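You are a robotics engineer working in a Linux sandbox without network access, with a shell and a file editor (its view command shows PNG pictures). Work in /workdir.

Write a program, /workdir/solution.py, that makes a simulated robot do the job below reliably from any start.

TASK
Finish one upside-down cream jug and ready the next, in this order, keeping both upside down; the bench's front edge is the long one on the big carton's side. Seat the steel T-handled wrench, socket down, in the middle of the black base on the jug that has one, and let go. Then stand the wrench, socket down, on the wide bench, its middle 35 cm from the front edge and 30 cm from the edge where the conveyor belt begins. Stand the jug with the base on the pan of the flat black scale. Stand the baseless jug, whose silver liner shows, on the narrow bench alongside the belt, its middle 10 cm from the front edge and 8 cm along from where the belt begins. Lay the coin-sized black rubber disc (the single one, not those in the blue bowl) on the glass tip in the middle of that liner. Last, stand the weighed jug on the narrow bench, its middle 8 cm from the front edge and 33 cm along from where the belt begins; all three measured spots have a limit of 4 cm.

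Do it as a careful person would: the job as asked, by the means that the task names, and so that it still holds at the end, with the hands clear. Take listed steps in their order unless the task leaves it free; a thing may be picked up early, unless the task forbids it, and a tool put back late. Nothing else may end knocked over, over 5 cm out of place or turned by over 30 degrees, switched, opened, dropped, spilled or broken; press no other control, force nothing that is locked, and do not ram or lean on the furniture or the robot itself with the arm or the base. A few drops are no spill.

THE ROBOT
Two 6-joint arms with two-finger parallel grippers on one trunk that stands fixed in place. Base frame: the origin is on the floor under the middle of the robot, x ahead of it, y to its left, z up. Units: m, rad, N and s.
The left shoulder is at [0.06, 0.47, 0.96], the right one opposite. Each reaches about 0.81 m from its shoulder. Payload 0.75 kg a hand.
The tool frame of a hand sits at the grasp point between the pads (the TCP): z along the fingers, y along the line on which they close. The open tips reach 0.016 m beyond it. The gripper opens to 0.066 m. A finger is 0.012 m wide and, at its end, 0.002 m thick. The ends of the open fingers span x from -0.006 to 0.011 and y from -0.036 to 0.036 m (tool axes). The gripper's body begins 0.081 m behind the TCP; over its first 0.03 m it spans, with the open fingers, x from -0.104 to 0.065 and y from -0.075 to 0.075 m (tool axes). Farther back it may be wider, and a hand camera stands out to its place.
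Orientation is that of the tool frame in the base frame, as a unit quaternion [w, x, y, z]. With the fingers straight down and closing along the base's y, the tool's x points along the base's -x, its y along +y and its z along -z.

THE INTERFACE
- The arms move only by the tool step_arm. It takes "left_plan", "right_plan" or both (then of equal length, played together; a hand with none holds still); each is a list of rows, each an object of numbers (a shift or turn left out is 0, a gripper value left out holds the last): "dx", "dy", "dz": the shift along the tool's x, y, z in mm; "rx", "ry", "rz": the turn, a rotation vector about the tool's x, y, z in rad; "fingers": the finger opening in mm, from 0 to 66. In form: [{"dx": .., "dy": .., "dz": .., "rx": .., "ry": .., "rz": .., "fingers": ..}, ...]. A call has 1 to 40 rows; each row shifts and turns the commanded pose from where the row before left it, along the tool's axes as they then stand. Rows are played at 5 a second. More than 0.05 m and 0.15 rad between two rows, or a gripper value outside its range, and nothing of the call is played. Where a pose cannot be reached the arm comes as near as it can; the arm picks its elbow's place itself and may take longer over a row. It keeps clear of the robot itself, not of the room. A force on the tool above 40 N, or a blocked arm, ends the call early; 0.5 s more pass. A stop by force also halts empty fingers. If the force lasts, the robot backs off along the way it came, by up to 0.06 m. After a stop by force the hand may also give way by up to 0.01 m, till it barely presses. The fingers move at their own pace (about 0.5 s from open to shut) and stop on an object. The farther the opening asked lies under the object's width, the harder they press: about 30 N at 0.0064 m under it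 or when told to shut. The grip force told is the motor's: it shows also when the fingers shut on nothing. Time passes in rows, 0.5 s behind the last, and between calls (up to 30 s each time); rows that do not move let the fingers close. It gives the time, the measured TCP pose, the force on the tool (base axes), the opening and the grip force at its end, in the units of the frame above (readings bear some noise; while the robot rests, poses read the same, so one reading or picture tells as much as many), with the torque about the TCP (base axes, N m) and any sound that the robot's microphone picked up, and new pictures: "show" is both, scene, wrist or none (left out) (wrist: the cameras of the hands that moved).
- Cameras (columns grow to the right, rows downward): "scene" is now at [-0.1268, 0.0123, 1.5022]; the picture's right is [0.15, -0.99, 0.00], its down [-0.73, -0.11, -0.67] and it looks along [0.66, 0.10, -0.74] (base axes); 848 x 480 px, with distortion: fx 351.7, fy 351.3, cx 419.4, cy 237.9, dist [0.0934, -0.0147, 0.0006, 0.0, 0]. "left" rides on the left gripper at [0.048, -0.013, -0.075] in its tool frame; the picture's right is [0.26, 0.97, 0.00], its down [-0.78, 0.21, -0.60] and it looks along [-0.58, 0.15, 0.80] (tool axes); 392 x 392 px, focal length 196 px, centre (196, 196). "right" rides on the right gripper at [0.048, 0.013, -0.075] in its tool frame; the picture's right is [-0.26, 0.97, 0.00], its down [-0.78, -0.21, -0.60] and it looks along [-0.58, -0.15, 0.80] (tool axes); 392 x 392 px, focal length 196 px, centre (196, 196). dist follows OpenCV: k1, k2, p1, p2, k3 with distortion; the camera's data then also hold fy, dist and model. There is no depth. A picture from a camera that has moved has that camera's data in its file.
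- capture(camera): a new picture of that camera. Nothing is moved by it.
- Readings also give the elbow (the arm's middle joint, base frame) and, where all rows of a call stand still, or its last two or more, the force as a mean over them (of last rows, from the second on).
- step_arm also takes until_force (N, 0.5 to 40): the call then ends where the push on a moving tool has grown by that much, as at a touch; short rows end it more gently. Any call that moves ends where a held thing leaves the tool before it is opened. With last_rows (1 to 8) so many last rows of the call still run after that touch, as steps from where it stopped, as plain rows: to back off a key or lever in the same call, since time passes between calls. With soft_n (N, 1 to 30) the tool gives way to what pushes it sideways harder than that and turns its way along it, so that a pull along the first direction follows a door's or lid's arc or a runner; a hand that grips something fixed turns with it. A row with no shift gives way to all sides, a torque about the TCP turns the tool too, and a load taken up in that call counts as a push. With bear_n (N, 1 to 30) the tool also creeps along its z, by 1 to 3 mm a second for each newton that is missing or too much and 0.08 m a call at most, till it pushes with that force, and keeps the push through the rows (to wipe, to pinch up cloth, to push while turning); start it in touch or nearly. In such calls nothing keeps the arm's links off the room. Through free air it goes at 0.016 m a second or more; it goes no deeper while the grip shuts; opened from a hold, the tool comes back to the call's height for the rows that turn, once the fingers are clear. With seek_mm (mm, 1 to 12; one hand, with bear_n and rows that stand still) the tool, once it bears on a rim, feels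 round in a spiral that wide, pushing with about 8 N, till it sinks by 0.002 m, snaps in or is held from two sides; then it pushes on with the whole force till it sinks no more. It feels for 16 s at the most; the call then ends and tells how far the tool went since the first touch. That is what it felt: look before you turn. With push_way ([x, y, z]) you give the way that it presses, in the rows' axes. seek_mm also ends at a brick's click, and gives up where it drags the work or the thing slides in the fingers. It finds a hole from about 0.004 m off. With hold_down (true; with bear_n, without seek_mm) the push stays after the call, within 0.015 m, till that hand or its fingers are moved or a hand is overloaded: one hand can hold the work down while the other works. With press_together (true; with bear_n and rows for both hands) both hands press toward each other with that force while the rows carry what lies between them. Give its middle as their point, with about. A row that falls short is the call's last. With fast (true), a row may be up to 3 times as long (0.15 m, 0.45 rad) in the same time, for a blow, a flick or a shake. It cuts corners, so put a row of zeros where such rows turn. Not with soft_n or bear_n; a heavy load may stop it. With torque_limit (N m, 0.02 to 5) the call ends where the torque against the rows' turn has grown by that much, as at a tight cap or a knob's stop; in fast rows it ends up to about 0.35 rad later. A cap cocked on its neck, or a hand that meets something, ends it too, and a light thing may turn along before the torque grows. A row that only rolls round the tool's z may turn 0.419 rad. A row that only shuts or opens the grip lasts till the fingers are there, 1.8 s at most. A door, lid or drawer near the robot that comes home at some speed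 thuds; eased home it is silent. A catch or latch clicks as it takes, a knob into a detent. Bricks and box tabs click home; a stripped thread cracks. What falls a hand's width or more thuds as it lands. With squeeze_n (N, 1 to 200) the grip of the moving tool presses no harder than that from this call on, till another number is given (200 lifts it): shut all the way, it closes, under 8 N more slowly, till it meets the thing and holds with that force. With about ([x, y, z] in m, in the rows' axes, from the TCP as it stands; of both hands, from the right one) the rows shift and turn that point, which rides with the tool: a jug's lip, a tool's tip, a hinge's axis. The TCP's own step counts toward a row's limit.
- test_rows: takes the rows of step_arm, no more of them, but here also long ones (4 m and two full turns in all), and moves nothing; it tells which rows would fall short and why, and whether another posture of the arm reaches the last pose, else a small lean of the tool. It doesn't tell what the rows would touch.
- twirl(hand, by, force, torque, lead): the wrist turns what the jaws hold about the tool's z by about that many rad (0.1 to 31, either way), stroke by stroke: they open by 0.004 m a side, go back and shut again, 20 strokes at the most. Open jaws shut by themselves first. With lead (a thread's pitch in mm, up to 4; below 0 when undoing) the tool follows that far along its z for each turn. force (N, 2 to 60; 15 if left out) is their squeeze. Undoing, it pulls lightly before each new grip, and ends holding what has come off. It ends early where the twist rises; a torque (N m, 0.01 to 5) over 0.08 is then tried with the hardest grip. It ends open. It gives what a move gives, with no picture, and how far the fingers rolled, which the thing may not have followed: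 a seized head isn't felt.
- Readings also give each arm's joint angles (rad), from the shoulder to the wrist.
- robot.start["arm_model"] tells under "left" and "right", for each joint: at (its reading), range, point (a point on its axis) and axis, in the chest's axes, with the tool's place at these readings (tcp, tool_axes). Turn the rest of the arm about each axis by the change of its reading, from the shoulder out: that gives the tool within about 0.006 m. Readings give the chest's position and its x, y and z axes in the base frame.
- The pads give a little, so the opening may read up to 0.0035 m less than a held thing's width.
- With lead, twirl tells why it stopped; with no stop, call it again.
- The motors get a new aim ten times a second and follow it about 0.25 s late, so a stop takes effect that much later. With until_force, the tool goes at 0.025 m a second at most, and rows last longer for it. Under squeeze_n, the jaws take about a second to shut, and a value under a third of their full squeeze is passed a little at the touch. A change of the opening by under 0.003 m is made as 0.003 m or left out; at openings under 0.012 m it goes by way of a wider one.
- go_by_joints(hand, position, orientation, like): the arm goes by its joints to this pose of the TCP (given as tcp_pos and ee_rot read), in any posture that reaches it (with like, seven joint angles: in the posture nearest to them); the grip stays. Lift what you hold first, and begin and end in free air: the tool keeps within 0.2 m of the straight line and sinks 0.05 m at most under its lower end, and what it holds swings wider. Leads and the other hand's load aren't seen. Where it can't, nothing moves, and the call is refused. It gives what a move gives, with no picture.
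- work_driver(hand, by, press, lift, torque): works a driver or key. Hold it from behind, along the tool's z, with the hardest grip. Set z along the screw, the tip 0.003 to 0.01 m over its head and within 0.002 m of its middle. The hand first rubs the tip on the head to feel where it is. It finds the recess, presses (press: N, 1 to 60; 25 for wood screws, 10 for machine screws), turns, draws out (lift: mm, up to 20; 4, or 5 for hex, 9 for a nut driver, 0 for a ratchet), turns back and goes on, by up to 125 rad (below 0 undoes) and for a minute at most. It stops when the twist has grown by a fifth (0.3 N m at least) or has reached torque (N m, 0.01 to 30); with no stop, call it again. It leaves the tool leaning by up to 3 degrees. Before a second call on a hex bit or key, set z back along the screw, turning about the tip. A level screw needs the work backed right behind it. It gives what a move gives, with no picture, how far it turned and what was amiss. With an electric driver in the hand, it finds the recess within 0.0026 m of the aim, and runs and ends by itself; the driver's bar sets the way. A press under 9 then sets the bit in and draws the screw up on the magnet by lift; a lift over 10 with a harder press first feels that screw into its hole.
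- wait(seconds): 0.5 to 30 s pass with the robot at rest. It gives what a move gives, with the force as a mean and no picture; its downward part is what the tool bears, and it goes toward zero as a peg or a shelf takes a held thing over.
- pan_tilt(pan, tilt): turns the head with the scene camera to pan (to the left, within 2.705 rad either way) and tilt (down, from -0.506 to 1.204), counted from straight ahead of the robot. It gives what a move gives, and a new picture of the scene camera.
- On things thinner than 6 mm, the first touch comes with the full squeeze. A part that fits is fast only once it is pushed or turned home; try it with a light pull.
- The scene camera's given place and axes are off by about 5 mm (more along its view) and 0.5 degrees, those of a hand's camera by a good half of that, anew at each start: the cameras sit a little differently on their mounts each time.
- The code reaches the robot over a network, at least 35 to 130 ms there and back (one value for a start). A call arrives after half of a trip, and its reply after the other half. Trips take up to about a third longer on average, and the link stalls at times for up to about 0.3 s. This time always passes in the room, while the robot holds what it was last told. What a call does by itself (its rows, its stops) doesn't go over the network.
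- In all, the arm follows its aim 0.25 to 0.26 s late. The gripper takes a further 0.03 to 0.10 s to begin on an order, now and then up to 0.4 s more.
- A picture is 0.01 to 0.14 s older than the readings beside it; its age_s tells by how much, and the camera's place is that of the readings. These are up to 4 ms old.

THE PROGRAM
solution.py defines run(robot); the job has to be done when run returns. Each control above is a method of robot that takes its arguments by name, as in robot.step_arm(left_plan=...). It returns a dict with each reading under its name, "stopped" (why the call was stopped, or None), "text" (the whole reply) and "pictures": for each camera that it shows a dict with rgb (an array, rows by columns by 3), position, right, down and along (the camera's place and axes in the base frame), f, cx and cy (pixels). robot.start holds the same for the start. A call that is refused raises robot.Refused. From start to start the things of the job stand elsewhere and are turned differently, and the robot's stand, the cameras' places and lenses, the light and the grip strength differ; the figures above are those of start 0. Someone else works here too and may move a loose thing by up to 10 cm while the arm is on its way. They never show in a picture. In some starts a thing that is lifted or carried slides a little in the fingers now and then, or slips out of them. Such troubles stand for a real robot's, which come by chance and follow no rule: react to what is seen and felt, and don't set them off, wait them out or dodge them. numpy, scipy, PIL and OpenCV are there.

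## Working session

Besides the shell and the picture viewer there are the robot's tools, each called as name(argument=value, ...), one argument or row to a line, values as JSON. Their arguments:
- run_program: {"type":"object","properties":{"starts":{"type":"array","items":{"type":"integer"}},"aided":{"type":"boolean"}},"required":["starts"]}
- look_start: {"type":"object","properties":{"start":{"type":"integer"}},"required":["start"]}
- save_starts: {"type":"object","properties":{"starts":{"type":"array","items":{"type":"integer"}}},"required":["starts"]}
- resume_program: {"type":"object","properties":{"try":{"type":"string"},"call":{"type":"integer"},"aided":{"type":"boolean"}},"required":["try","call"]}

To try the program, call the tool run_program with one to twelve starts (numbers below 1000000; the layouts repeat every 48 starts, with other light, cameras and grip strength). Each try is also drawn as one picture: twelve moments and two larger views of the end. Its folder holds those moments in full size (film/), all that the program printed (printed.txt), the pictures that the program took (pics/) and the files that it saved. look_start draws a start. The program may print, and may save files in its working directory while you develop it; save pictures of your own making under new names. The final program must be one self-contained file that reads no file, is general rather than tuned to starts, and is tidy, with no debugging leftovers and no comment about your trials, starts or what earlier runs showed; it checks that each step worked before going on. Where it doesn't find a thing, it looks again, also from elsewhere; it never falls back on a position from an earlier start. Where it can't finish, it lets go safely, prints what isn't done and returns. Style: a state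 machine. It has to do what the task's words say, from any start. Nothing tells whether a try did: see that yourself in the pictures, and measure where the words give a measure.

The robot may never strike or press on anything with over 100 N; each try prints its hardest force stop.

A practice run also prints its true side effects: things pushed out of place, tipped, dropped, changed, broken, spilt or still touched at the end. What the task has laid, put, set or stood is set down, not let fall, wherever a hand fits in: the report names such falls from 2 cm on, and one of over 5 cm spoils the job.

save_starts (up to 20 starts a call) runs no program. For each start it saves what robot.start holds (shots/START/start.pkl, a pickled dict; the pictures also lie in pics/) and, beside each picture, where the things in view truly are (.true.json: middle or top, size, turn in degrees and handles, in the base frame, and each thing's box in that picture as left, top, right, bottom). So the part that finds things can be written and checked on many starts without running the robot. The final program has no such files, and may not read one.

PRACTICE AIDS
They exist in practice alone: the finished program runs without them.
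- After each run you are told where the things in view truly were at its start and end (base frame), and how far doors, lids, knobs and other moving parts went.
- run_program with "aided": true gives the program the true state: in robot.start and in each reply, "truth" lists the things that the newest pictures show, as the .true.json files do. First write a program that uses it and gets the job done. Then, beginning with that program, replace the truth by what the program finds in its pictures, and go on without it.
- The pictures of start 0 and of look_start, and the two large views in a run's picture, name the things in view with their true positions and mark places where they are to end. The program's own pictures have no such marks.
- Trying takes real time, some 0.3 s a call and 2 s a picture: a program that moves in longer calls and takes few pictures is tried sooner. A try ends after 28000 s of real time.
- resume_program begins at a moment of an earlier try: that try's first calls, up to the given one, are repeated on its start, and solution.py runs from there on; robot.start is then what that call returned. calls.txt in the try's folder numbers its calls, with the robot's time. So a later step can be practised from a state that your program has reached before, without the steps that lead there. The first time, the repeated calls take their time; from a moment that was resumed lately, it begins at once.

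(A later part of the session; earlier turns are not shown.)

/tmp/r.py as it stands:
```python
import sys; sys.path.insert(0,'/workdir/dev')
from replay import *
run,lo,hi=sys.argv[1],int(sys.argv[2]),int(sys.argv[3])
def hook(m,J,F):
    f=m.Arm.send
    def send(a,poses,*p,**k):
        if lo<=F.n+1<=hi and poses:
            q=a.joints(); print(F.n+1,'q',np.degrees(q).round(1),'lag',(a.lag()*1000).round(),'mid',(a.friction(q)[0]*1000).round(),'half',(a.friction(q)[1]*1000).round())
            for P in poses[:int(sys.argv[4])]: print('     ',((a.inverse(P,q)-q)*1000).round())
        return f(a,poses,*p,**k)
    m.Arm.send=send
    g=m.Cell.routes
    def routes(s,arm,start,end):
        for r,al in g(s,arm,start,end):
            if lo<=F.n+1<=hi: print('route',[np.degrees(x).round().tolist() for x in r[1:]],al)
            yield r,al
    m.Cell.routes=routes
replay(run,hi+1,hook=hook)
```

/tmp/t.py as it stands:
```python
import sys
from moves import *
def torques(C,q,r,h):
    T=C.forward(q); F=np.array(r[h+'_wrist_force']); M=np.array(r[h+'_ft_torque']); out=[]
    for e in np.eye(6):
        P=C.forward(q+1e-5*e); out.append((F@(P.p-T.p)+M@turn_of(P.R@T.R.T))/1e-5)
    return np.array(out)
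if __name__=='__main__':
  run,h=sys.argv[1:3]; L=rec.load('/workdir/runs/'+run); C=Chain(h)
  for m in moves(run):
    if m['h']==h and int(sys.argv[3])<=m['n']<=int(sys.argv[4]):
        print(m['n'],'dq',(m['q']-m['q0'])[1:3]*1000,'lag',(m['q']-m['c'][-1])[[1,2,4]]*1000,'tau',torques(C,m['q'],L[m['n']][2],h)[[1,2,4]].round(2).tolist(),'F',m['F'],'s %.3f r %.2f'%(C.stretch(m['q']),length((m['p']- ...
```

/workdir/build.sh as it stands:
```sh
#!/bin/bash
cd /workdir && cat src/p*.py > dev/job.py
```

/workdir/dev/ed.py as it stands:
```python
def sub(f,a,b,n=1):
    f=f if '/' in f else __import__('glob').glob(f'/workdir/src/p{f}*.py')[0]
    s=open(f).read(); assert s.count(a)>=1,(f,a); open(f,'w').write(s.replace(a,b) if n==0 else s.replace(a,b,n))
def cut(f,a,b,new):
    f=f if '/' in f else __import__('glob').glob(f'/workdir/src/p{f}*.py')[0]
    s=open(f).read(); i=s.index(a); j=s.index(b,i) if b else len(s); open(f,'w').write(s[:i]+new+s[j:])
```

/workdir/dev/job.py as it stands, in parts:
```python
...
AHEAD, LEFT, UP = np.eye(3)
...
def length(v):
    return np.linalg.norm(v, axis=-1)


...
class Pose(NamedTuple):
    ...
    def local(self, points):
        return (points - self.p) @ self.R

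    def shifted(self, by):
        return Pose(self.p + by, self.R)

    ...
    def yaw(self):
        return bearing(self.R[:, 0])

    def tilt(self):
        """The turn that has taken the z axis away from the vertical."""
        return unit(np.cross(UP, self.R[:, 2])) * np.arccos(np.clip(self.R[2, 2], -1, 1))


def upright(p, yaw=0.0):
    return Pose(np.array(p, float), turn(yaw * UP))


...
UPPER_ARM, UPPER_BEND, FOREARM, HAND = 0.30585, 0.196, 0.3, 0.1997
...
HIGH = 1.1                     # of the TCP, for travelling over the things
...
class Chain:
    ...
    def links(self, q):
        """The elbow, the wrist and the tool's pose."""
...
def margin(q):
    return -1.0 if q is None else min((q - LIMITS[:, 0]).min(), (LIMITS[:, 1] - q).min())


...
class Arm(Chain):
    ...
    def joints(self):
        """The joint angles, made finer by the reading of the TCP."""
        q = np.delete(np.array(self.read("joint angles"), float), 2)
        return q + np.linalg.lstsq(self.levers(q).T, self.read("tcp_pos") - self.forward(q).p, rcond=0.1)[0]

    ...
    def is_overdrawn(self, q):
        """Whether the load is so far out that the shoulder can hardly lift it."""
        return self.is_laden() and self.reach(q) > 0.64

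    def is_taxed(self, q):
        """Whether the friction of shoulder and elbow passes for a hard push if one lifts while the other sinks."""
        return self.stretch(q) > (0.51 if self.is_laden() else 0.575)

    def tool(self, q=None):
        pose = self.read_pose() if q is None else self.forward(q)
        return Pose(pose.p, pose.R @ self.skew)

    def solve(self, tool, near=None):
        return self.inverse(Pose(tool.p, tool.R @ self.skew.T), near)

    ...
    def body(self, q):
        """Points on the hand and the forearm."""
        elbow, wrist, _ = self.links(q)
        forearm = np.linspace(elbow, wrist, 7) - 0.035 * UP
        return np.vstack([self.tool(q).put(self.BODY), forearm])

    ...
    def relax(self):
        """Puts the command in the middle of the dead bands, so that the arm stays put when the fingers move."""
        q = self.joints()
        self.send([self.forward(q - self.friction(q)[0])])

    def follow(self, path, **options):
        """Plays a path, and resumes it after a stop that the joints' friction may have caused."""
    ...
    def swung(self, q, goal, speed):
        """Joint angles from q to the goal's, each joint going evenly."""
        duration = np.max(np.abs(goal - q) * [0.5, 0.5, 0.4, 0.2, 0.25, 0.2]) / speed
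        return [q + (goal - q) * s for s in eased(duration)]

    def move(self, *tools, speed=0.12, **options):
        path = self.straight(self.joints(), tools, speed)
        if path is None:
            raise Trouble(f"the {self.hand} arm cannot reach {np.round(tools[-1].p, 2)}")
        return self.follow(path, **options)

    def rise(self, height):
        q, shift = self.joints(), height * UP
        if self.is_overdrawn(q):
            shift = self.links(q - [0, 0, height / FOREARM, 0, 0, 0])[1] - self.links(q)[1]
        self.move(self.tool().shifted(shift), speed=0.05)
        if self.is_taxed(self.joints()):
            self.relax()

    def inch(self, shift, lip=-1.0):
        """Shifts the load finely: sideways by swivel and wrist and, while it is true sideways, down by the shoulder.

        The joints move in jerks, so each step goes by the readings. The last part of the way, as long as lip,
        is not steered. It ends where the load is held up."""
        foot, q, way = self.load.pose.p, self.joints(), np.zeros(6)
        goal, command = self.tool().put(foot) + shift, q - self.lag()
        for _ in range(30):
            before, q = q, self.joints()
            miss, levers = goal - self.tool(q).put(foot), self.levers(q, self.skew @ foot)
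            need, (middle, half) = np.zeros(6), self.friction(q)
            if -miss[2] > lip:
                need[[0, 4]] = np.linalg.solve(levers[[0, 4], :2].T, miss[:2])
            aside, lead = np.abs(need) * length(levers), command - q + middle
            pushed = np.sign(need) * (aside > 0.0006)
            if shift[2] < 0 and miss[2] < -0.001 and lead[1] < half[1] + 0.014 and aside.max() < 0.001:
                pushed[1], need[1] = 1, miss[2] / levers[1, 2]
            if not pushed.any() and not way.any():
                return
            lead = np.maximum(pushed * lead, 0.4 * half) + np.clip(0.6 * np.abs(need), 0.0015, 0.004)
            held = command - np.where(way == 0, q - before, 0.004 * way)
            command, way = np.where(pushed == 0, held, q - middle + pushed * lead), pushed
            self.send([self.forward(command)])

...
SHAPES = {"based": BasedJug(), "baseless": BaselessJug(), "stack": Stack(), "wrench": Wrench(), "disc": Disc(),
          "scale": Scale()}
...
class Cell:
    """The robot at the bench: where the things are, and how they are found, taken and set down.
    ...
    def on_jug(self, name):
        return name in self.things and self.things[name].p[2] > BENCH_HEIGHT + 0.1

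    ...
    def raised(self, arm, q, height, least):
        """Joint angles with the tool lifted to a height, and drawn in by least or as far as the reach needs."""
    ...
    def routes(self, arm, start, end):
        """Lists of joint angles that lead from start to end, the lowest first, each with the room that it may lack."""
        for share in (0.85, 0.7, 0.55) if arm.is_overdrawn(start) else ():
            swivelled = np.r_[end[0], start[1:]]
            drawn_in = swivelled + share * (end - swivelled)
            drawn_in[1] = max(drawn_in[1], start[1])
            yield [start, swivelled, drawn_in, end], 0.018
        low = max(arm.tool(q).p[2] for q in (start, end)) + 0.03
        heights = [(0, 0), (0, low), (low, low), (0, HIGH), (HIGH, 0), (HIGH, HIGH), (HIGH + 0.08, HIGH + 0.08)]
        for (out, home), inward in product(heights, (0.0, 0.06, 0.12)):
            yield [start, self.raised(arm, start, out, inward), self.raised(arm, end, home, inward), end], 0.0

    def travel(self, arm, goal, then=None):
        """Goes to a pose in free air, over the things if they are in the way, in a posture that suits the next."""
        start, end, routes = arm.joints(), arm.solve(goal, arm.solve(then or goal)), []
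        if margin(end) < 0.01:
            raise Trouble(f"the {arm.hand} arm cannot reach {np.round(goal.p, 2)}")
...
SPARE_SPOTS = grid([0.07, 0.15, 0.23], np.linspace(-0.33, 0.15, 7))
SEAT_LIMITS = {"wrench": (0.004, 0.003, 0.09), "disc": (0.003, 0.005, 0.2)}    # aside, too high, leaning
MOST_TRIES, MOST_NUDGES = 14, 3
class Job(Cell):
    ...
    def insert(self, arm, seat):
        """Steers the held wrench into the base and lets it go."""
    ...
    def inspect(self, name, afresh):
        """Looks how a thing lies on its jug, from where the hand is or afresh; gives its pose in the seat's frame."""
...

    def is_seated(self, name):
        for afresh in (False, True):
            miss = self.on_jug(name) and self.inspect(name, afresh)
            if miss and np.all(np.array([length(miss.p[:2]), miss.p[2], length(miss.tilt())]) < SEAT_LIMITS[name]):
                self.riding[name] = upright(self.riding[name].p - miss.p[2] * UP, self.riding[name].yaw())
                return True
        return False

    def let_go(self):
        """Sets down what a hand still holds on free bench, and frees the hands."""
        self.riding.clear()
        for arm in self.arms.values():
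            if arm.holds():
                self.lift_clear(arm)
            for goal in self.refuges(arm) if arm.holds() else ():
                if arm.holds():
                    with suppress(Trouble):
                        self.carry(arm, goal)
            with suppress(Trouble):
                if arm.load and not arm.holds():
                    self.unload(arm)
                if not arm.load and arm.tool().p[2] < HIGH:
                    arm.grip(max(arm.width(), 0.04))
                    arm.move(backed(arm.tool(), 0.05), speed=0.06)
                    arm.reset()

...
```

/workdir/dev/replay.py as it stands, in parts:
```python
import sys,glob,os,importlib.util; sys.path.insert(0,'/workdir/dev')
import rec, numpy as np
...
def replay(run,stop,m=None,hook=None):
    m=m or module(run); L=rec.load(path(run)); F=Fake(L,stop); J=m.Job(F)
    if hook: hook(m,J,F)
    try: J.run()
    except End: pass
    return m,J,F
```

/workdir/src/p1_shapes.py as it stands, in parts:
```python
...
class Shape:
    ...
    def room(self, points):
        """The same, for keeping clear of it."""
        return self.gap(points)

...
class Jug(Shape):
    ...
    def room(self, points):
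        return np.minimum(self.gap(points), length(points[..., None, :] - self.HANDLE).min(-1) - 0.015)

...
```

```bash
cd /workdir; PYTHONPATH=dev python3 - <<'E'
from ed import *
sub('6','"disc": (0.003, 0.005, 0.2)}','"disc": (0.003, 0.0025, 0.15)}')
cut('6','    def is_seated','    def let_go','''    def is_seated(self, name):
        """Whether a thing lies in its seat; where the first look leaves doubt, a second one decides."""
        for afresh in (False, True):
            miss = self.on_jug(name) and self.inspect(name, afresh)
            if miss:
                worst = np.max(np.array([length(miss.p[:2]), miss.p[2], length(miss.tilt())]) / SEAT_LIMITS[name])
                if worst < 1:
                    self.riding[name] = upright(self.riding[name].p - miss.p[2] * UP, self.riding[name].yaw())
                if not 1 <= worst < 2:
                    return worst < 1
        return False

''')
E
./build.sh; cat dev/replay.py; cat > /tmp/w.py <<'E'
import sys; sys.path.insert(0,'/workdir/dev')
from replay import *
run,at=sys.argv[1],int(sys.argv[2])
def hook(m,J,F):
    g=m.Cell.routes
    def routes(s,arm,start,end):
        for r,al in g(s,arm,start,end):
            if F.n==at:
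                path=[start]+[q for a,b in zip(r,r[1:]) if a is not b for q in arm.swung(a,b,.16)]
                rooms=np.array([s.room(arm,q) for q in path]); k=rooms.argmin()
                q=path[k]; T=arm.tool(q); pts=arm.body(q)-arm.offset
                who={n:round(m.SHAPES[n].room(p.local(pts)).min()*1000) for n,p in s.things.items()}
                print([(arm.tool(x).p*1000).round().tolist() for x in r],'ends',rooms[[0,-1]]*1000,'min',round(rooms[k]*1000),T.p*1000,{a:b for a,b in who.items() if b<30})
            yield r,al
    m.Cell.routes=routes
replay(run,at+1,hook=hook)
E
./py /tmp/w.py 034_start10 176 | tail -22
```

```text
import sys,glob,os,importlib.util; sys.path.insert(0,'/workdir/dev')
import rec, numpy as np
np.set_printoptions(linewidth=200,suppress=True,precision=3)
class End(BaseException): pass
class Fake:
    class Refused(Exception): pass
    def __init__(s,L,stop): s.L=L; s.n=0; s.start=L[0][2]; s.stop=stop
    def __getattr__(s,name):
        def call(**kw):
            if s.n>=min(s.stop,len(s.L)-1): raise End
            if name=='go_by_joints' and (s.L[s.n+1][0]!=name or np.abs(np.subtract(kw['position'],s.L[s.n+1][1]['position'])).max()>1e-6): raise s.Refused('replayed')
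            s.n+=1; assert s.L[s.n][0]==name,(s.n,name,s.L[s.n][0]); return s.L[s.n][2]
        return call
def path(run): return run if run.startswith('runs') else sorted(glob.glob('/workdir/runs/'+run+('' if 'start' in run else '*')))[0]
def module(run,own=True):
    f=path(run)+'/job.py' if own else '/workdir/dev/job.py'
    sp=importlib.util.spec_from_file_location('jobm',f); m=importlib.util.module_from_spec(sp); sp.loader.exec_module(m); return m
def replay(run,stop,m=None,hook=None):
    m=m or module(run); L=rec.load(path(run)); F=Fake(L,stop); J=m.Job(F)
    if hook: hook(m,J,F)
    try: J.run()
    except End: pass
    return m,J,F
[[325.0, -258.0, 765.0], [325.0, -258.0, 765.0], [345.0, -130.0, 1131.0], [345.0, -130.0, 1131.0]] ends [ 28.089 150.689] min -27 [ 365.208 -161.927  880.903] {'based': -27, 'baseless': 11}
[[325.0, -258.0, 765.0], [325.0, -258.0, 765.0], [345.0, -130.0, 1131.0], [345.0, -130.0, 1131.0]] ends [ 28.089 150.689] min -27 [ 365.208 -161.927  880.903] {'based': -27, 'baseless': 11}
[[325.0, -258.0, 765.0], [325.0, -258.0, 765.0], [332.0, -146.0, 1161.0], [345.0, -130.0, 1131.0]] ends [ 28.089 150.689] min -27 [ 364.18  -164.702  881.989] {'based': -27, 'baseless': 15}
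[[325.0, -258.0, 765.0], [325.0, -258.0, 765.0], [306.0, -176.0, 1161.0], [345.0, -130.0, 1131.0]] ends [ 28.089 150.689] min -19 [ 351.816 -155.312  950.852] {'based': 21}
[[325.0, -258.0, 765.0], [325.0, -258.0, 765.0], [268.0, -222.0, 1161.0], [345.0, -130.0, 1131.0]] ends [ 28.089 150.689] min -2 [ 337.095 -218.944  820.085] {'based': 6, 'baseless': -2}
[[325.0, -258.0, 765.0], [325.0, -258.0, 1161.0], [332.0, -146.0, 1161.0], [345.0, -130.0, 1131.0]] ends [ 28.089 150.689] min -15 [ 357.679 -211.619  857.784] {'based': -15, 'baseless': 25}
[[325.0, -258.0, 765.0], [278.0, -296.0, 1161.0], [306.0, -176.0, 1161.0], [345.0, -130.0, 1131.0]] ends [ 28.089 150.689] min -6 [ 347.857 -220.675  864.428] {'based': -6}
[[325.0, -258.0, 765.0], [231.0, -333.0, 1161.0], [268.0, -222.0, 1161.0], [345.0, -130.0, 1131.0]] ends [ 28.089 150.689] min 2 [ 340.485 -228.324  890.661] {'based': 2}
[[325.0, -258.0, 765.0], [325.0, -258.0, 765.0], [345.0, -130.0, 1131.0], [345.0, -130.0, 1131.0]] ends [ 28.089 150.689] min -27 [ 365.208 -161.927  880.903] {'based': -27, 'baseless': 11}
[[325.0, -258.0, 765.0], [325.0, -258.0, 765.0], [345.0, -130.0, 1131.0], [345.0, -130.0, 1131.0]] ends [ 28.089 150.689] min -27 [ 365.208 -161.927  880.903] {'based': -27, 'baseless': 11}
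[[325.0, -258.0, 765.0], [325.0, -258.0, 765.0], [345.0, -130.0, 1131.0], [345.0, -130.0, 1131.0]] ends [ 28.089 150.689] min -27 [ 365.208 -161.927  880.903] {'based': -27, 'baseless': 11}
[[325.0, -258.0, 765.0], [325.0, -258.0, 1100.0], [345.0, -130.0, 1131.0], [345.0, -130.0, 1131.0]] ends [ 28.089 150.689] min -7 [ 349.185 -220.141  856.097] {'based': -7, 'baseless': 23}
[[325.0, -258.0, 765.0], [278.0, -296.0, 1100.0], [345.0, -130.0, 1131.0], [345.0, -130.0, 1131.0]] ends [ 28.089 150.689] min 5 [ 337.351 -228.503  895.785] {'based': 5}
[[325.0, -258.0, 765.0], [231.0, -333.0, 1100.0], [345.0, -130.0, 1131.0], [345.0, -130.0, 1131.0]] ends [ 28.089 150.689] min 15 [ 330.764 -240.652  846.834] {'based': 15, 'baseless': 24}
[[325.0, -258.0, 765.0], [325.0, -258.0, 1100.0], [345.0, -130.0, 1131.0], [345.0, -130.0, 1131.0]] ends [ 28.089 150.689] min -7 [ 349.185 -220.141  856.097] {'based': -7, 'baseless': 23}
[[325.0, -258.0, 765.0], [278.0, -296.0, 1100.0], [345.0, -130.0, 1131.0], [345.0, -130.0, 1131.0]] ends [ 28.089 150.689] min 5 [ 337.351 -228.503  895.785] {'based': 5}
[[325.0, -258.0, 765.0], [231.0, -333.0, 1100.0], [345.0, -130.0, 1131.0], [345.0, -130.0, 1131.0]] ends [ 28.089 150.689] min 15 [ 330.764 -240.652  846.834] {'based': 15, 'baseless': 24}
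[[325.0, -258.0, 765.0], [325.0, -258.0, 1180.0], [319.0, -161.0, 1180.0], [345.0, -130.0, 1131.0]] ends [ 28.089 150.689] min -17 [ 359.123 -210.796  852.15 ] {'based': -17, 'baseless': 19}
[[325.0, -258.0, 765.0], [278.0, -296.0, 1180.0], [306.0, -176.0, 1180.0], [345.0, -130.0, 1131.0]] ends [ 28.089 150.689] min -10 [ 351.368 -217.094  868.1  ] {'based': -10}
[[325.0, -258.0, 765.0], [231.0, -333.0, 1180.0], [268.0, -222.0, 1180.0], [345.0, -130.0, 1131.0]] ends [ 28.089 150.689] min -2 [ 344.428 -224.566  894.949] {'based': -2}
Trouble while laying the disc on the glass tip: the right arm has no free way.
[[325.0, -258.0, 765.0], [325.0, -258.0, 765.0], [328.0, -257.0, 777.0], [328.0, -257.0, 777.0]] ends [28.089 26.698] min 27 [ 327.505 -257.028  776.705] {'baseless': 27}
```

```bash
cd /workdir; PYTHONPATH=dev python3 - <<'E'
from ed import *
sub('5','''self.raised(arm, end, home, inward), end], 0.0
''','''self.raised(arm, end, home, inward), end], 0.0
        for inward in (0.0, 0.03, 0.06):    # by steps, so as to keep to a straight line in a gap between the jugs
            out, home = ([self.raised(arm, q, HIGH - below, inward * (1 - 3 * below)) for below in (0.24, 0.12, 0.0)]
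                         for q in (start, end))
            yield [start, *out, *home[::-1], end], 0.0
''')
E
./build.sh; ./py /tmp/t.py 034_start12 left 56 72 | cut -c1-150; ./py /tmp/r.py 034_start12 75 76 19 | cut -c1-150 | head -48; sed -n 56,63p runs/034_start12/out.txt | cut -c1-170
```

```text
56 dq [569.  51.] lag [ 5.3 -0.4  5.6] tau [-2.29, -1.37, -0.24] F [-0.9  1.7  4.5] s 0.427 r 0.55 g 0.0
58 dq [40. 11.] lag [ 2.   2.4 15.6] tau [-2.9, -1.15, -0.42] F [-2.2  3.2  4.9] s 0.423 r 0.60 g 0.0
59 dq [2. 0.] lag [ 4.   2.4 15.6] tau [-2.47, -0.93, -0.33] F [-1.9  2.9  4.2] s 0.423 r 0.60 g 0.1
60 dq [ 42. -93.] lag [ 3.3 13.4  5.6] tau [-1.27, 2.97, 0.7] F [-9.1 13.5 -0.4] s 0.443 r 0.62 g 0.1
62 dq [ 39. -37.] lag [ 6.5 18.1 -5.6] tau [0.5, 4.72, 2.26] F [-15.1  17.   -3.9] s 0.529 r 0.69 g 0.0
63 dq [ 0. -1.] lag [ 6.5 17.1 -5.6] tau [-0.69, 3.57, 1.78] F [-14.1  15.7  -2. ] s 0.529 r 0.69 g 0.0
64 dq [ 64. -98.] lag [ 3.3 19.5 -1. ] tau [0.58, 4.71, 2.34] F [-13.7  19.6  -3.9] s 0.543 r 0.70 g 0.0
65 dq [ 145. -223.] lag [ 7.9 11.2  4.3] tau [0.16, 4.39, 2.61] F [-16.6  23.8  -3.3] s 0.569 r 0.73 g 0.0
66 dq [ 37. -54.] lag [ 6.9  1.1 12.6] tau [-2.78, -1.08, -0.11] F [-2.7  3.8  3.6] s 0.575 r 0.74 g 0.0
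67 dq [-2. -6.] lag [57.4 12.7  8.5] tau [5.54, 3.56, 1.57] F [-0.4 -2.  -6.8] s 0.575 r 0.74 g 0.1
68 dq [-4.  0.] lag [29.4  5.5  4.5] tau [-0.73, -2.9, -1.73] F [  9.8 -14.3   2.8] s 0.575 r 0.74 g 0.0
69 dq [0. 6.] lag [29.4 11.5  3.5] tau [-0.18, -1.59, -0.88] F [ 6.2 -9.   1.6] s 0.575 r 0.74 g 26.9
70 dq [  0. -62.] lag [27.4 33.  -0.9] tau [1.35, -1.77, -1.42] F [ 10.6 -17.3   1. ] s 0.580 r 0.74 g 26.5
71 dq [0. 4.] lag [54.8 21.3  3. ] tau [3.96, -1.44, -2.0] F [ 17.9 -23.1  -2.1] s 0.580 r 0.74 g 26.9
72 dq [0. 0.] lag [54.8 21.3  3. ] tau [4.46, -0.87, -1.7] F [ 16.3 -22.   -3. ] s 0.580 r 0.74 g 26.6
route [[8.0, 46.0, 43.0, 3.0, 27.0, 88.0], [8.0, 50.0, 76.0, -9.0, -13.0, 100.0], [8.0, 51.0, 82.0, -11.0, -20.0, 102.0]] 0.018
75 q [54.7 45.7 42.6  3.  26.7 88.1] lag [  0.  55.  21.  -2.  10. -14.] mid [  0.  56.  22.   2.   3. -14.] half [ 3. 27.  8.  2.  4.  3.]
      [ -9. -55. -21.   2. -10.  14.]
      [-26. -55. -21.   2. -10.  14.]
      [-52. -55. -21.   2. -10.  14.]
      [-87. -55. -21.   2. -10.  14.]
      [-130.  -55.  -21.    2.  -10.   14.]
      [-178.  -55.  -21.    2.  -10.   14.]
      [-231.  -55.  -21.    2.  -10.   14.]
      [-288.  -55.  -21.    2.  -10.   14.]
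      [-348.  -55.  -21.    2.  -10.   14.]
      [-408.  -55.  -21.    2.  -10.   14.]
      [-469.  -55.  -21.    2.  -10.   14.]
      [-528.  -55.  -21.    2.  -10.   14.]
      [-585.  -55.  -21.    2.  -10.   14.]
      [-638.  -55.  -21.    2.  -10.   14.]
      [-687.  -55.  -21.    2.  -10.   14.]
      [-729.  -55.  -21.    2.  -10.   14.]
      [-764.  -55.  -21.    2.  -10.   14.]
      [-790.  -55.  -21.    2.  -10.   14.]
      [-807.  -55.  -21.    2.  -10.   14.]
76 q [17.5 46.9 41.3  2.9 27.3 87.2] lag [ 0.  0. -0. -0.  0.  0.] mid [  0.  56.  22.   2.   3. -14.] half [ 3. 27.  8.  2.  4.  3.]
      [  6. -94. -31.   0.  10.  21.]
      [  10. -104.  -31.    0.   18.   25.]
      [ 13. -52.  -2.   1.  -4.  29.]
      [ 17. -52.  10.   1. -18.  33.]
      [-37. -52.  10.   1. -18.  33.]
      [-80. -52.  10.   1. -18.  33.]
      [-115.  -52.   10.    1.  -18.   33.]
      [-141.  -52.   10.    1.  -18.   33.]
      [-158.  -52.   10.    1.  -18.   33.]
      [-164.  -52.   10.    1.  -18.   33.]
      [-164.  -51.   20.   -7.  -30.   36.]
      [-164.  -45.   47.  -16.  -63.   46.]
      [-164.  -39.   89.  -31. -113.   62.]
      [-164.  -33.  143.  -49. -176.   81.]
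      [-164.  -25.  205.  -70. -249.  103.]
  #55-55 choose left z [0.52, -0.77, -0.36] p [ 481.  -143.2 1029.3] q [55.4 46.5 47.7  1.8 17.1 88.1] dyaw 45 q [  9.4  56.2  80.9  -3.2 -25.9  92.4] cpu 0.1
  #56-57 by_joints [ 57.6  15.3 102.2   6.8 -13.   81.7] [ 57.1  14.1 102.    5.3 -12.4  83. ] t 113.5 cpu 0.0
  #59 find H WrenchedJug 0.69/227 [ 412.6 -165.3  709.9] yaw 78.1 tilt [0.  4.5] d [ -1.3   6.3 -11. ]
  #60-61 by_joints [54.4 31.1 70.9 11.1 11.5 82.1] [54.4 29.8 71.8 12.3 10.6 80.6] t 120.5 cpu 0.0
  #63 find H WrenchedJug 0.63/195 [ 433.2 -163.6  715.2] yaw 78.5 tilt [0.6 0.2] d [-3.9 -0.8  1. ]
  #55-69 take w 8.3 off [ 1.4  5.5 -4.9] skew [ 2.5 -0.9  3.6] held-nominal [-0.1 -1.  -0.3] cpu 2.8
  #72 held H Wrench 0.54/104 [ 437.7 -165.2  972.1] yaw 35.6 tilt [ 3.5 -0.1] d [ 2.2 -4.1 -1.4]
  #71-72 check_load w 8.3 socket w [ 430. -171. 1014.] y-146 t4 z0.971 cpu 1.7
```

```bash
cd /workdir; PYTHONPATH=dev python3 - <<'E'
from ed import *
cut('3','    def rise(self','    def inch','''    def rise(self, height):
        """Lifts the tool; where the shoulder is too weak for that, by the elbow."""
        q = self.joints()
        shift = self.links(q - [0, 0, height / FOREARM, 0, 0, 0])[1] - self.links(q)[1]
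        lifted = self.solve(self.tool().shifted(shift), q)
        if self.is_overdrawn(q) and margin(lifted) > 0.01:
            self.follow(self.swung(q, lifted, 0.05))
        else:
            self.move(self.tool().shifted(height * UP), speed=0.05)
        if self.is_taxed(self.joints()):
            self.relax()

''')
E
./build.sh; cat > dev/sum.sh <<'E'
#!/bin/bash
for r in /workdir/runs/$1*; do echo "== $r $(grep -c STOP $r/out.txt) stops; $(tail -1 $r/out.txt)"; grep 'is_seated\|^Trouble\|Traceback\|Error' $r/out.txt | grep -v -- '-223\.\|-24[0-9]\. \]' | sed 's/ cpu.*//' | cut -c1-130; grep '^#.*look_over' $r/out.txt | tail -1 | cut -c1-260; done
E
chmod +x dev/sum.sh; dev/sum.sh 034
```

```text
== /workdir/runs/034_start1 0 stops; calls 289 clock 485.1
  #112-113 is_seated True true [0.8 1.5 0. ] t0 dyaw 1.0
  #252-253 is_seated True true [-0.4 -0.7  1. ] t0 dyaw -4.0
#288 look_over t=483.7 socket w [659. 408. 756.] y-108 t0 z0.72; based va [ 381. -216.  841.] y75 t0 z0.72; baseless [404.   4. 841.] y10 t0 z0.72; rubber t [379.  -1. 948.] y-129 t0 z0.944
== /workdir/runs/034_start10 0 stops; calls 274 clock 524.0
  #52-53 is_seated True true [ 1.2 -0.5  0. ] t0 dyaw -1.0
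Trouble while laying the disc on the glass tip: the right arm has no free way.
  #235-240 is_seated True true [-3.  -0.3  6. ] t23 dyaw 34.0
#273 look_over t=522.5 socket w [607. 304. 756.] y-146 t0 z0.72; based va [ 343. -324.  841.] y62 t0 z0.72; baseless [368. -86. 841.] y-3 t0 z0.72; rubber t [340. -85. 953.] y-14 t23 z0.941
== /workdir/runs/034_start12 4 stops; calls 259 clock 503.2
  #52-53 is_seated True true [ 1.2 -0.5  0. ] t0 dyaw 1.0
Trouble with the wrench: the left arm was stopped: stopped in row 3 (left hand): the force on the tool passed its limit at 40 N (t
  #203-208 is_seated False true [1.9 0.3 5. ] t21 dyaw -43.0
  #224-225 is_seated True true [-1.1  0.3 -0. ] t0 dyaw -43.0
#258 look_over t=501.8 socket w [705. 299. 756.] y-104 t0 z0.72; based va [ 436. -312.  841.] y61 t0 z0.72; baseless [458. -92. 841.] y-4 t0 z0.72; rubber t [432. -90. 947.] y-92 t0 z0.943
== /workdir/runs/034_start6 0 stops; calls 254 clock 460.0
  #70-71 is_seated True true [1.2 1.5 0. ] t0 dyaw 1.0
  #218-219 is_seated True true [-0.3 -0.9  1. ] t0 dyaw -33.0
#253 look_over t=458.6 socket w [640. 289. 756.] y-110 t0 z0.72; based va [ 392. -321.  841.] y62 t0 z0.72; baseless [416. -85. 841.] y-9 t0 z0.72; rubber t [391. -82. 948.] y-87 t0 z0.944
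```

run_program(
  starts=[13,3,7,9,18,26],
  aided=true,
)

```text
start 13: the program ran to its end; ended at 445 s after 229 calls; force stops 0; side effects: none; picture: runs/035_start13/film.png
truly, at the start (base frame, m): socket wrench middle [0.338, -0.338, 0.756], turned -136.0 degrees; jug base middle [0.328, -0.172, 0.96], turned 78.0 degrees; end bench top [0.68, 0.75, 0.72], turned -90.0 degrees; based vacuum jug middle [0.333, -0.148, 0.841], turned 78.0 degrees; baseless vacuum jug middle [0.384, 0.075, 0.841], turned 178.0 degrees; rubber tip guard middle [0.33, -0.26, 0.724], turned -90.0 degrees; glass tip of the liner top [0.409, 0.074, 0.943], turned 58.0 degrees; jug base middle [0.409, -0.5, 0.896], turned -52.0 degrees; jug base middle [0.41, -0.5, 0.878], turned 80.0 degrees; jug lid middle [0.329, -0.169, 0.729], turned to 0.0 degrees (shut 0.0, open 70.0); jug base middle [0.41, -0.5, 0.86], turned -171.0 degrees; jug base middle [0.409, -0.5, 0.842], turned 35.0 degrees; jug base middle [0.35, 0.28, 0.734], turned -90.0 degrees; jug base middle [0.411, -0.5, 0.824], turned 156.0 degrees
truly, at the end (base frame, m): socket wrench middle [0.61, 0.294, 0.756], turned -111.0 degrees; jug base middle [0.322, -0.334, 0.96], turned 69.0 degrees; end bench top [0.68, 0.75, 0.72], turned -90.0 degrees; based vacuum jug middle [0.331, -0.311, 0.841], turned 69.0 degrees; kitchen scale pan top [0.5, -0.232, 0.738], turned 0.0 degrees; baseless vacuum jug middle [0.329, -0.082, 0.841], turned 176.0 degrees; rubber tip guard middle [0.353, -0.084, 0.948], turned -143.0 degrees; glass tip of the liner top [0.354, -0.084, 0.943], turned 56.0 degrees; jug base middle [0.409, -0.5, 0.896], turned -52.0 degrees; jug base middle [0.41, -0.5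, 0.878], turned 80.0 degrees; jug base middle [0.41, -0.5, 0.86], turned -171.0 degrees; jug base middle [0.409, -0.5, 0.842], turned 35.0 degrees; jug base middle [0.411, -0.5, 0.824], turned 156.0 degrees; jug base middle [0.41, -0.5, 0.806], turned 62.0 degrees; jug base middle [0.41, -0.5, 0.788], turned -36.0 degrees; jug base middle [0.326, -0.622, 0.77], turned 108.0 degrees
truly, parts that move: jug lid turns from 0 (shut) to 70 (open) degrees: 0 at the start, 0 to 0 on the way, 0 at the end; kitchen scale tare button slides from 0 (shut) to 2 (open) mm: -0 at the start, -0 to -0 on the way, -0 at the end; jug lid turns from 0 (shut) to 70 (open) degrees: 0 at the start, 0 to 0 on the way, 0 at the end; jug lid turns from 0 (shut) to 70 (open) degrees: 0 at the start, 0 to 0 on the way, 0 at the end; stop button slides from 0 (shut) to 4 (open) mm: -0 at the start, -0 to -0 on the way, -0 at the end; speed dial turns from -110 (shut) to 110 (open) degrees: 0 at the start, 0 to 0 on the way, 0 at the end; start button slides from 0 (shut) to 4 (open) mm: -0 at the start, -0 to -0 on the way, -0 at the end; emergency stop knob slides from 0 (shut) to 8 (open) mm: 0 at the start, 0 to 0 on the way, 0 at the end
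The job is done.
calls 229 clock 444.7

start 3: the program ran to its end; ended at 472 s after 245 calls; force stops 0; side effects: none; picture: runs/035_start3/film.png
truly, at the start (base frame, m): socket wrench middle [0.438, -0.288, 0.756], turned -136.0 degrees; jug base middle [0.428, -0.122, 0.96], turned 78.0 degrees; based vacuum jug middle [0.433, -0.098, 0.841], turned 78.0 degrees; baseless vacuum jug middle [0.549, 0.148, 0.841], turned -4.0 degrees; rubber tip guard middle [0.43, -0.21, 0.724], turned -90.0 degrees; glass tip of the liner top [0.524, 0.15, 0.943], turned -124.0 degrees; jug base middle [0.509, -0.45, 0.896], turned -52.0 degrees; jug base middle [0.511, -0.45, 0.878], turned 80.0 degrees; jug lid middle [0.429, -0.119, 0.729], turned to 0.0 degrees (shut 0.0, open 70.0); jug base middle [0.511, -0.45, 0.86], turned -171.0 degrees; jug base middle [0.51, -0.45, 0.842], turned 35.0 degrees
truly, at the end (base frame, m): socket wrench middle [0.699, 0.343, 0.756], turned -88.0 degrees; jug base middle [0.425, -0.3, 0.96], turned 88.0 degrees; end bench top [0.78, 0.8, 0.72], turned -90.0 degrees; based vacuum jug middle [0.426, -0.275, 0.841], turned 88.0 degrees; kitchen scale pan top [0.6, -0.182, 0.738], turned 0.0 degrees; baseless vacuum jug middle [0.462, -0.039, 0.841], turned -13.0 degrees; rubber tip guard middle [0.438, -0.033, 0.948], turned 172.0 degrees; glass tip of the liner top [0.438, -0.033, 0.943], turned -133.0 degrees; jug base middle [0.509, -0.45, 0.896], turned -52.0 degrees; jug base middle [0.511, -0.45, 0.878], turned 80.0 degrees; jug base middle [0.511, -0.45, 0.86], turned -171.0 degrees; jug base middle [0.51, -0.45, 0.842], turned 35.0 degrees; jug base middle [0.511, -0.45, 0.824], turned 156.0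 degrees; jug base middle [0.426, -0.571, 0.77], turned 108.0 degrees; jug base middle [0.51, -0.45, 0.806], turned 62.0 degrees; jug base middle [0.426, -0.572, 0.752], turned 62.0 degrees
truly, parts that move: jug lid turns from 0 (shut) to 70 (open) degrees: 0 at the start, 0 to 0 on the way, 0 at the end; kitchen scale tare button slides from 0 (shut) to 2 (open) mm: -0 at the start, -0 to -0 on the way, -0 at the end; mains switch turns from 0 (shut) to 90 (open) degrees: 90 at the start, 90 to 90 on the way, 90 at the end; start button slides from 0 (shut) to 4 (open) mm: -0 at the start, -0 to -0 on the way, -0 at the end; stop button slides from 0 (shut) to 4 (open) mm: -0 at the start, -0 to -0 on the way, -0 at the end; speed dial turns from -110 (shut) to 110 (open) degrees: 0 at the start, 0 to 0 on the way, 0 at the end; jug lid turns from 0 (shut) to 70 (open) degrees: 0 at the start, 0 to 0 on the way, 0 at the end; jug lid turns from 0 (shut) to 70 (open) degrees: 0 at the start, 0 to 0 on the way, 0 at the end
Trouble while laying the disc on the glass tip: the disc is not where it was.
The job is done.
calls 245 clock 471.4

start 7: the program ran to its end; ended at 545 s after 273 calls; force stops 14, the hardest at 40 N; side effects: none; picture: runs/035_start7/film.png
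truly, at the start (base frame, m): socket wrench middle [0.388, -0.338, 0.756], turned -136.0 degrees; jug base middle [0.378, -0.172, 0.96], turned 78.0 degrees; based vacuum jug middle [0.383, -0.148, 0.841], turned 78.0 degrees; baseless vacuum jug middle [0.445, 0.074, 0.841], turned 180.0 degrees; rubber tip guard middle [0.38, -0.26, 0.724], turned -90.0 degrees; glass tip of the liner top [0.47, 0.074, 0.943], turned 60.0 degrees; jug lid middle [0.379, -0.169, 0.729], turned to 0.0 degrees (shut 0.0, open 70.0); jug base middle [0.459, -0.5, 0.896], turned -52.0 degrees; jug base middle [0.461, -0.5, 0.878], turned 80.0 degrees; jug base middle [0.461, -0.5, 0.86], turned -171.0 degrees; jug lid middle [0.467, 0.074, 0.729], turned to 0.0 degrees (shut 0.0, open 70.0); jug base middle [0.46, -0.5, 0.842], turned 35.0 degrees
truly, at the end (base frame, m): socket wrench middle [0.65, 0.299, 0.756], turned 160.0 degrees; jug base middle [0.374, -0.344, 0.96], turned 74.0 degrees; end bench top [0.73, 0.75, 0.72], turned -90.0 degrees; based vacuum jug middle [0.38, -0.32, 0.841], turned 74.0 degrees; kitchen scale pan top [0.55, -0.232, 0.738], turned 0.0 degrees; baseless vacuum jug middle [0.376, -0.082, 0.841], turned -179.0 degrees; rubber tip guard middle [0.402, -0.082, 0.948], turned -106.0 degrees; glass tip of the liner top [0.401, -0.081, 0.943], turned 61.0 degrees; jug base middle [0.459, -0.5, 0.896], turned -52.0 degrees; jug base middle [0.461, -0.5, 0.878], turned 80.0 degrees; jug base middle [0.461, -0.5, 0.86], turned -171.0 degrees; jug base middle [0.46, -0.5, 0.842], turned 35.0 degrees; jug base middle [0.461, -0.5, 0.824], turned 156.0 degrees; jug base middle [0.46, -0.5, 0.806], turned 62.0 degrees; jug base middle [0.376, -0.621, 0.77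], turned 108.0 degrees; jug base middle [0.46, -0.5, 0.788], turned -36.0 degrees
truly, parts that move: jug lid turns from 0 (shut) to 70 (open) degrees: 0 at the start, 0 to 0 on the way, 0 at the end; jug lid turns from 0 (shut) to 70 (open) degrees: 0 at the start, 0 to 0 on the way, 0 at the end; jug lid turns from 0 (shut) to 70 (open) degrees: 0 at the start, 0 to 0 on the way, 0 at the end; kitchen scale tare button slides from 0 (shut) to 2 (open) mm: -0 at the start, -0 to -0 on the way, -0 at the end; mains switch turns from 0 (shut) to 90 (open) degrees: 90 at the start, 90 to 90 on the way, 90 at the end; start button slides from 0 (shut) to 4 (open) mm: -0 at the start, -0 to -0 on the way, -0 at the end; stop button slides from 0 (shut) to 4 (open) mm: -0 at the start, -0 to -0 on the way, -0 at the end; speed dial turns from -110 (shut) to 110 (open) degrees: 0 at the start, 0 to 0 on the way, 0 at the end
uble with the wrench: the left arm was stopped: stopped in row 3 (left hand): the force on the tool passed its limit at 40 N (the readings are from after the stop); the commanded pose is now the measured one.
Trouble with the wrench: the left arm was stopped: stopped in row 3 (left hand): the force on the tool passed its limit at 40 N (the readings are from after the stop); the commanded pose is now the measured one.
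Trouble while standing the wrench on the wide bench: the left arm was stopped: stopped in row 3 (left hand): the force on the tool passed its limit at 40 N (the readings are from after the stop); the commanded pose is now the measured one.
The job is done.
calls 273 clock 544.6

start 9: the program ran to its end; ended at 670 s after 396 calls; force stops 0; side effects: none; picture: runs/035_start9/film.png
truly, at the start (base frame, m): socket wrench middle [0.388, -0.288, 0.756], turned -136.0 degrees; jug base middle [0.378, -0.122, 0.96], turned 78.0 degrees; end bench top [0.73, 0.8, 0.72], turned -90.0 degrees; based vacuum jug middle [0.383, -0.098, 0.841], turned 78.0 degrees; baseless vacuum jug middle [0.499, 0.135, 0.841], turned -14.0 degrees; rubber tip guard middle [0.38, -0.21, 0.724], turned -90.0 degrees; glass tip of the liner top [0.475, 0.141, 0.943], turned -134.0 degrees; jug base middle [0.459, -0.45, 0.896], turned -52.0 degrees; jug base middle [0.461, -0.45, 0.878], turned 80.0 degrees; jug lid middle [0.379, -0.119, 0.729], turned to 0.0 degrees (shut 0.0, open 70.0); jug base middle [0.461, -0.45, 0.86], turned -171.0 degrees; jug base middle [0.46, -0.45, 0.842], turned 35.0 degrees; jug base middle [0.461, -0.45, 0.824], turned 156.0 degrees
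truly, at the end (base frame, m): socket wrench middle [0.648, 0.358, 0.756], turned -84.0 degrees; jug base middle [0.378, -0.288, 0.96], turned 72.0 degrees; end bench top [0.73, 0.8, 0.72], turned -90.0 degrees; based vacuum jug middle [0.385, -0.264, 0.841], turned 72.0 degrees; kitchen scale pan top [0.55, -0.182, 0.738], turned 0.0 degrees; baseless vacuum jug middle [0.416, -0.031, 0.841], turned -12.0 degrees; rubber tip guard middle [0.391, -0.026, 0.948], turned -61.0 degrees; glass tip of the liner top [0.392, -0.026, 0.943], turned -132.0 degrees; jug base middle [0.459, -0.45, 0.896], turned -52.0 degrees; jug base middle [0.461, -0.45, 0.878], turned 80.0 degrees; jug base middle [0.461, -0.45, 0.86], turned -171.0 degrees; jug base middle [0.46, -0.45, 0.842], turned 35.0 degrees; jug base middle [0.461, -0.45, 0.824], turned 156.0 degrees; jug base middle [0.376, -0.571, 0.77], turned 108.0 degrees; jug base middle [0.46, -0.45, 0.806], turned 62.0 degrees; jug base middle [0.46, -0.45, 0.788], turned -36.0 degrees
truly, parts that move: jug lid turns from 0 (shut) to 70 (open) degrees: 0 at the start, 0 to 0 on the way, 0 at the end; kitchen scale tare button slides from 0 (shut) to 2 (open) mm: -0 at the start, -0 to -0 on the way, -0 at the end; mains switch turns from 0 (shut) to 90 (open) degrees: 90 at the start, 90 to 90 on the way, 90 at the end; start button slides from 0 (shut) to 4 (open) mm: -0 at the start, -0 to -0 on the way, -0 at the end; stop button slides from 0 (shut) to 4 (open) mm: -0 at the start, -0 to -0 on the way, -0 at the end; jug lid turns from 0 (shut) to 70 (open) degrees: 0 at the start, 0 to 0 on the way, 0 at the end; jug lid turns from 0 (shut) to 70 (open) degrees: 0 at the start, 0 to 0 on the way, 0 at the end; jug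 lid turns from 0 (shut) to 70 (open) degrees: 0 at the start, 0 to 0 on the way, 0 at the end
Trouble while laying the disc on the glass tip: the disc sits askew in the fingers.
Trouble while laying the disc on the glass tip: the disc sits askew in the fingers.
The job is done.
calls 396 clock 669.8

start 18: the program ran to its end; ended at 518 s after 330 calls; force stops 0; side effects: none; picture: runs/035_start18/film.png
truly, at the start (base frame, m): socket wrench middle [0.338, -0.288, 0.756], turned -136.0 degrees; jug base middle [0.328, -0.122, 0.96], turned 78.0 degrees; based vacuum jug middle [0.333, -0.098, 0.841], turned 78.0 degrees; baseless vacuum jug middle [0.477, 0.141, 0.841], turned 10.0 degrees; rubber tip guard middle [0.33, -0.21, 0.724], turned -90.0 degrees; glass tip of the liner top [0.453, 0.137, 0.943], turned -110.0 degrees; jug base middle [0.409, -0.45, 0.896], turned -52.0 degrees; jug base middle [0.411, -0.45, 0.878], turned 80.0 degrees; jug base middle [0.41, -0.45, 0.86], turned -171.0 degrees; jug lid middle [0.329, -0.119, 0.729], turned to 0.0 degrees (shut 0.0, open 70.0); jug base middle [0.409, -0.45, 0.842], turned 35.0 degrees; jug base middle [0.411, -0.45, 0.824], turned 156.0 degrees; jug base middle [0.41, -0.45, 0.806], turned 62.0 degrees; kitchen scale middle [0.5, -0.2, 0.729], turned 0.0 degrees; jug base middle [0.41, -0.45, 0.788], turned -36.0 degrees
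truly, at the end (base frame, m): socket wrench middle [0.596, 0.344, 0.756], turned -135.0 degrees; jug base middle [0.327, -0.297, 0.96], turned 68.0 degrees; end bench top [0.68, 0.8, 0.72], turned -90.0 degrees; based vacuum jug middle [0.337, -0.274, 0.841], turned 68.0 degrees; kitchen scale pan top [0.5, -0.182, 0.738], turned 0.0 degrees; baseless vacuum jug middle [0.373, -0.029, 0.841], turned 17.0 degrees; rubber tip guard middle [0.349, -0.036, 0.948], turned -96.0 degrees; glass tip of the liner top [0.349, -0.036, 0.943], turned -103.0 degrees; jug base middle [0.409, -0.45, 0.896], turned -52.0 degrees; jug base middle [0.411, -0.45, 0.878], turned 80.0 degrees; jug base middle [0.41, -0.45, 0.86], turned -171.0 degrees; jug base middle [0.409, -0.45, 0.842], turned 35.0 degrees; jug base middle [0.411, -0.45, 0.824], turned 156.0 degrees; jug base middle [0.41, -0.45, 0.806], turned 62.0 degrees; jug base middle [0.326, -0.572, 0.77], turned 108.0 degrees; jug base middle [0.41, -0.45, 0.788], turned -36.0 degrees
truly, parts that move: jug lid turns from 0 (shut) to 70 (open) degrees: 0 at the start, 0 to 0 on the way, 0 at the end; kitchen scale tare button slides from 0 (shut) to 2 (open) mm: -0 at the start, -0 to -0 on the way, -0 at the end; mains switch turns from 0 (shut) to 90 (open) degrees: 90 at the start, 90 to 90 on the way, 90 at the end; start button slides from 0 (shut) to 4 (open) mm: -0 at the start, -0 to -0 on the way, -0 at the end; stop button slides from 0 (shut) to 4 (open) mm: -0 at the start, -0 to -0 on the way, -0 at the end; speed dial turns from -110 (shut) to 110 (open) degrees: 0 at the start, 0 to 0 on the way, 0 at the end
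The job is done.
calls 330 clock 517.8

start 26: the program ran to its end; ended at 427 s after 238 calls; force stops 0; side effects: none; picture: runs/035_start26/film.png
truly, at the start (base frame, m): socket wrench middle [0.388, -0.238, 0.756], turned -136.0 degrees; jug base middle [0.378, -0.072, 0.96], turned 78.0 degrees; based vacuum jug middle [0.383, -0.048, 0.841], turned 78.0 degrees; kitchen scale pan top [0.55, -0.132, 0.738], turned 0.0 degrees; baseless vacuum jug middle [0.398, 0.181, 0.841], turned -174.0 degrees; rubber tip guard middle [0.38, -0.16, 0.724], turned -90.0 degrees; glass tip of the liner top [0.423, 0.184, 0.943], turned 66.0 degrees; jug base middle [0.459, -0.4, 0.896], turned -52.0 degrees; jug base middle [0.461, -0.4, 0.878], turned 80.0 degrees; jug base middle [0.46, -0.4, 0.86], turned -171.0 degrees; jug base middle [0.459, -0.4, 0.842], turned 35.0 degrees; jug lid middle [0.379, -0.069, 0.729], turned to 0.0 degrees (shut 0.0, open 70.0); jug base middle [0.461, -0.4, 0.824], turned 156.0 degrees; jug base middle [0.46, -0.4, 0.806], turned 62.0 degrees; jug lid middle [0.42, 0.184, 0.729], turned to 0.0 degrees (shut 0.0, open 70.0); jug base middle [0.46, -0.4, 0.788], turned -36.0 degrees
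truly, at the end (base frame, m): socket wrench middle [0.661, 0.39, 0.756], turned -150.0 degrees; jug base middle [0.377, -0.239, 0.96], turned 74.0 degrees; end bench top [0.73, 0.85, 0.72], turned -90.0 degrees; based vacuum jug middle [0.384, -0.215, 0.841], turned 74.0 degrees; kitchen scale pan top [0.55, -0.132, 0.738], turned 0.0 degrees; baseless vacuum jug middle [0.39, 0.02, 0.841], turned -179.0 degrees; rubber tip guard middle [0.414, 0.02, 0.948], turned -52.0 degrees; glass tip of the liner top [0.415, 0.02, 0.943], turned 61.0 degrees; jug base middle [0.459, -0.4, 0.896], turned -52.0 degrees; jug base middle [0.461, -0.4, 0.878], turned 80.0 degrees; jug base middle [0.46, -0.4, 0.86], turned -171.0 degrees; jug base middle [0.459, -0.4, 0.842], turned 35.0 degrees; jug base middle [0.461, -0.4, 0.824], turned 156.0 degrees; jug base middle [0.376, -0.522, 0.77], turned 108.0 degrees; jug base middle [0.384, -0.82, 0.914], turned 148.0 degrees; jug base middle [0.384, -0.82, 0.896], turned 164.0 degrees
truly, parts that move: jug lid turns from 0 (shut) to 70 (open) degrees: 0 at the start, 0 to 0 on the way, 0 at the end; jug lid turns from 0 (shut) to 70 (open) degrees: 0 at the start, 0 to 0 on the way, 0 at the end; jug lid turns from 0 (shut) to 70 (open) degrees: 0 at the start, 0 to 0 on the way, 0 at the end; kitchen scale tare button slides from 0 (shut) to 2 (open) mm: -0 at the start, -0 to -0 on the way, -0 at the end; jug lid turns from 0 (shut) to 70 (open) degrees: 0 at the start, 0 to 0 on the way, 0 at the end; jug lid turns from 0 (shut) to 70 (open) degrees: 0 at the start, 0 to 0 on the way, 0 at the end; jug lid turns from 0 (shut) to 70 (open) degrees: 0 at the start, 0 to 0 on the way, 0 at the end; jug lid turns from 0 (shut)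 to 70 (open) degrees: 0 at the start, 0 to 0 on the way, 0 at the end
The job is done.
calls 238 clock 427.1
```

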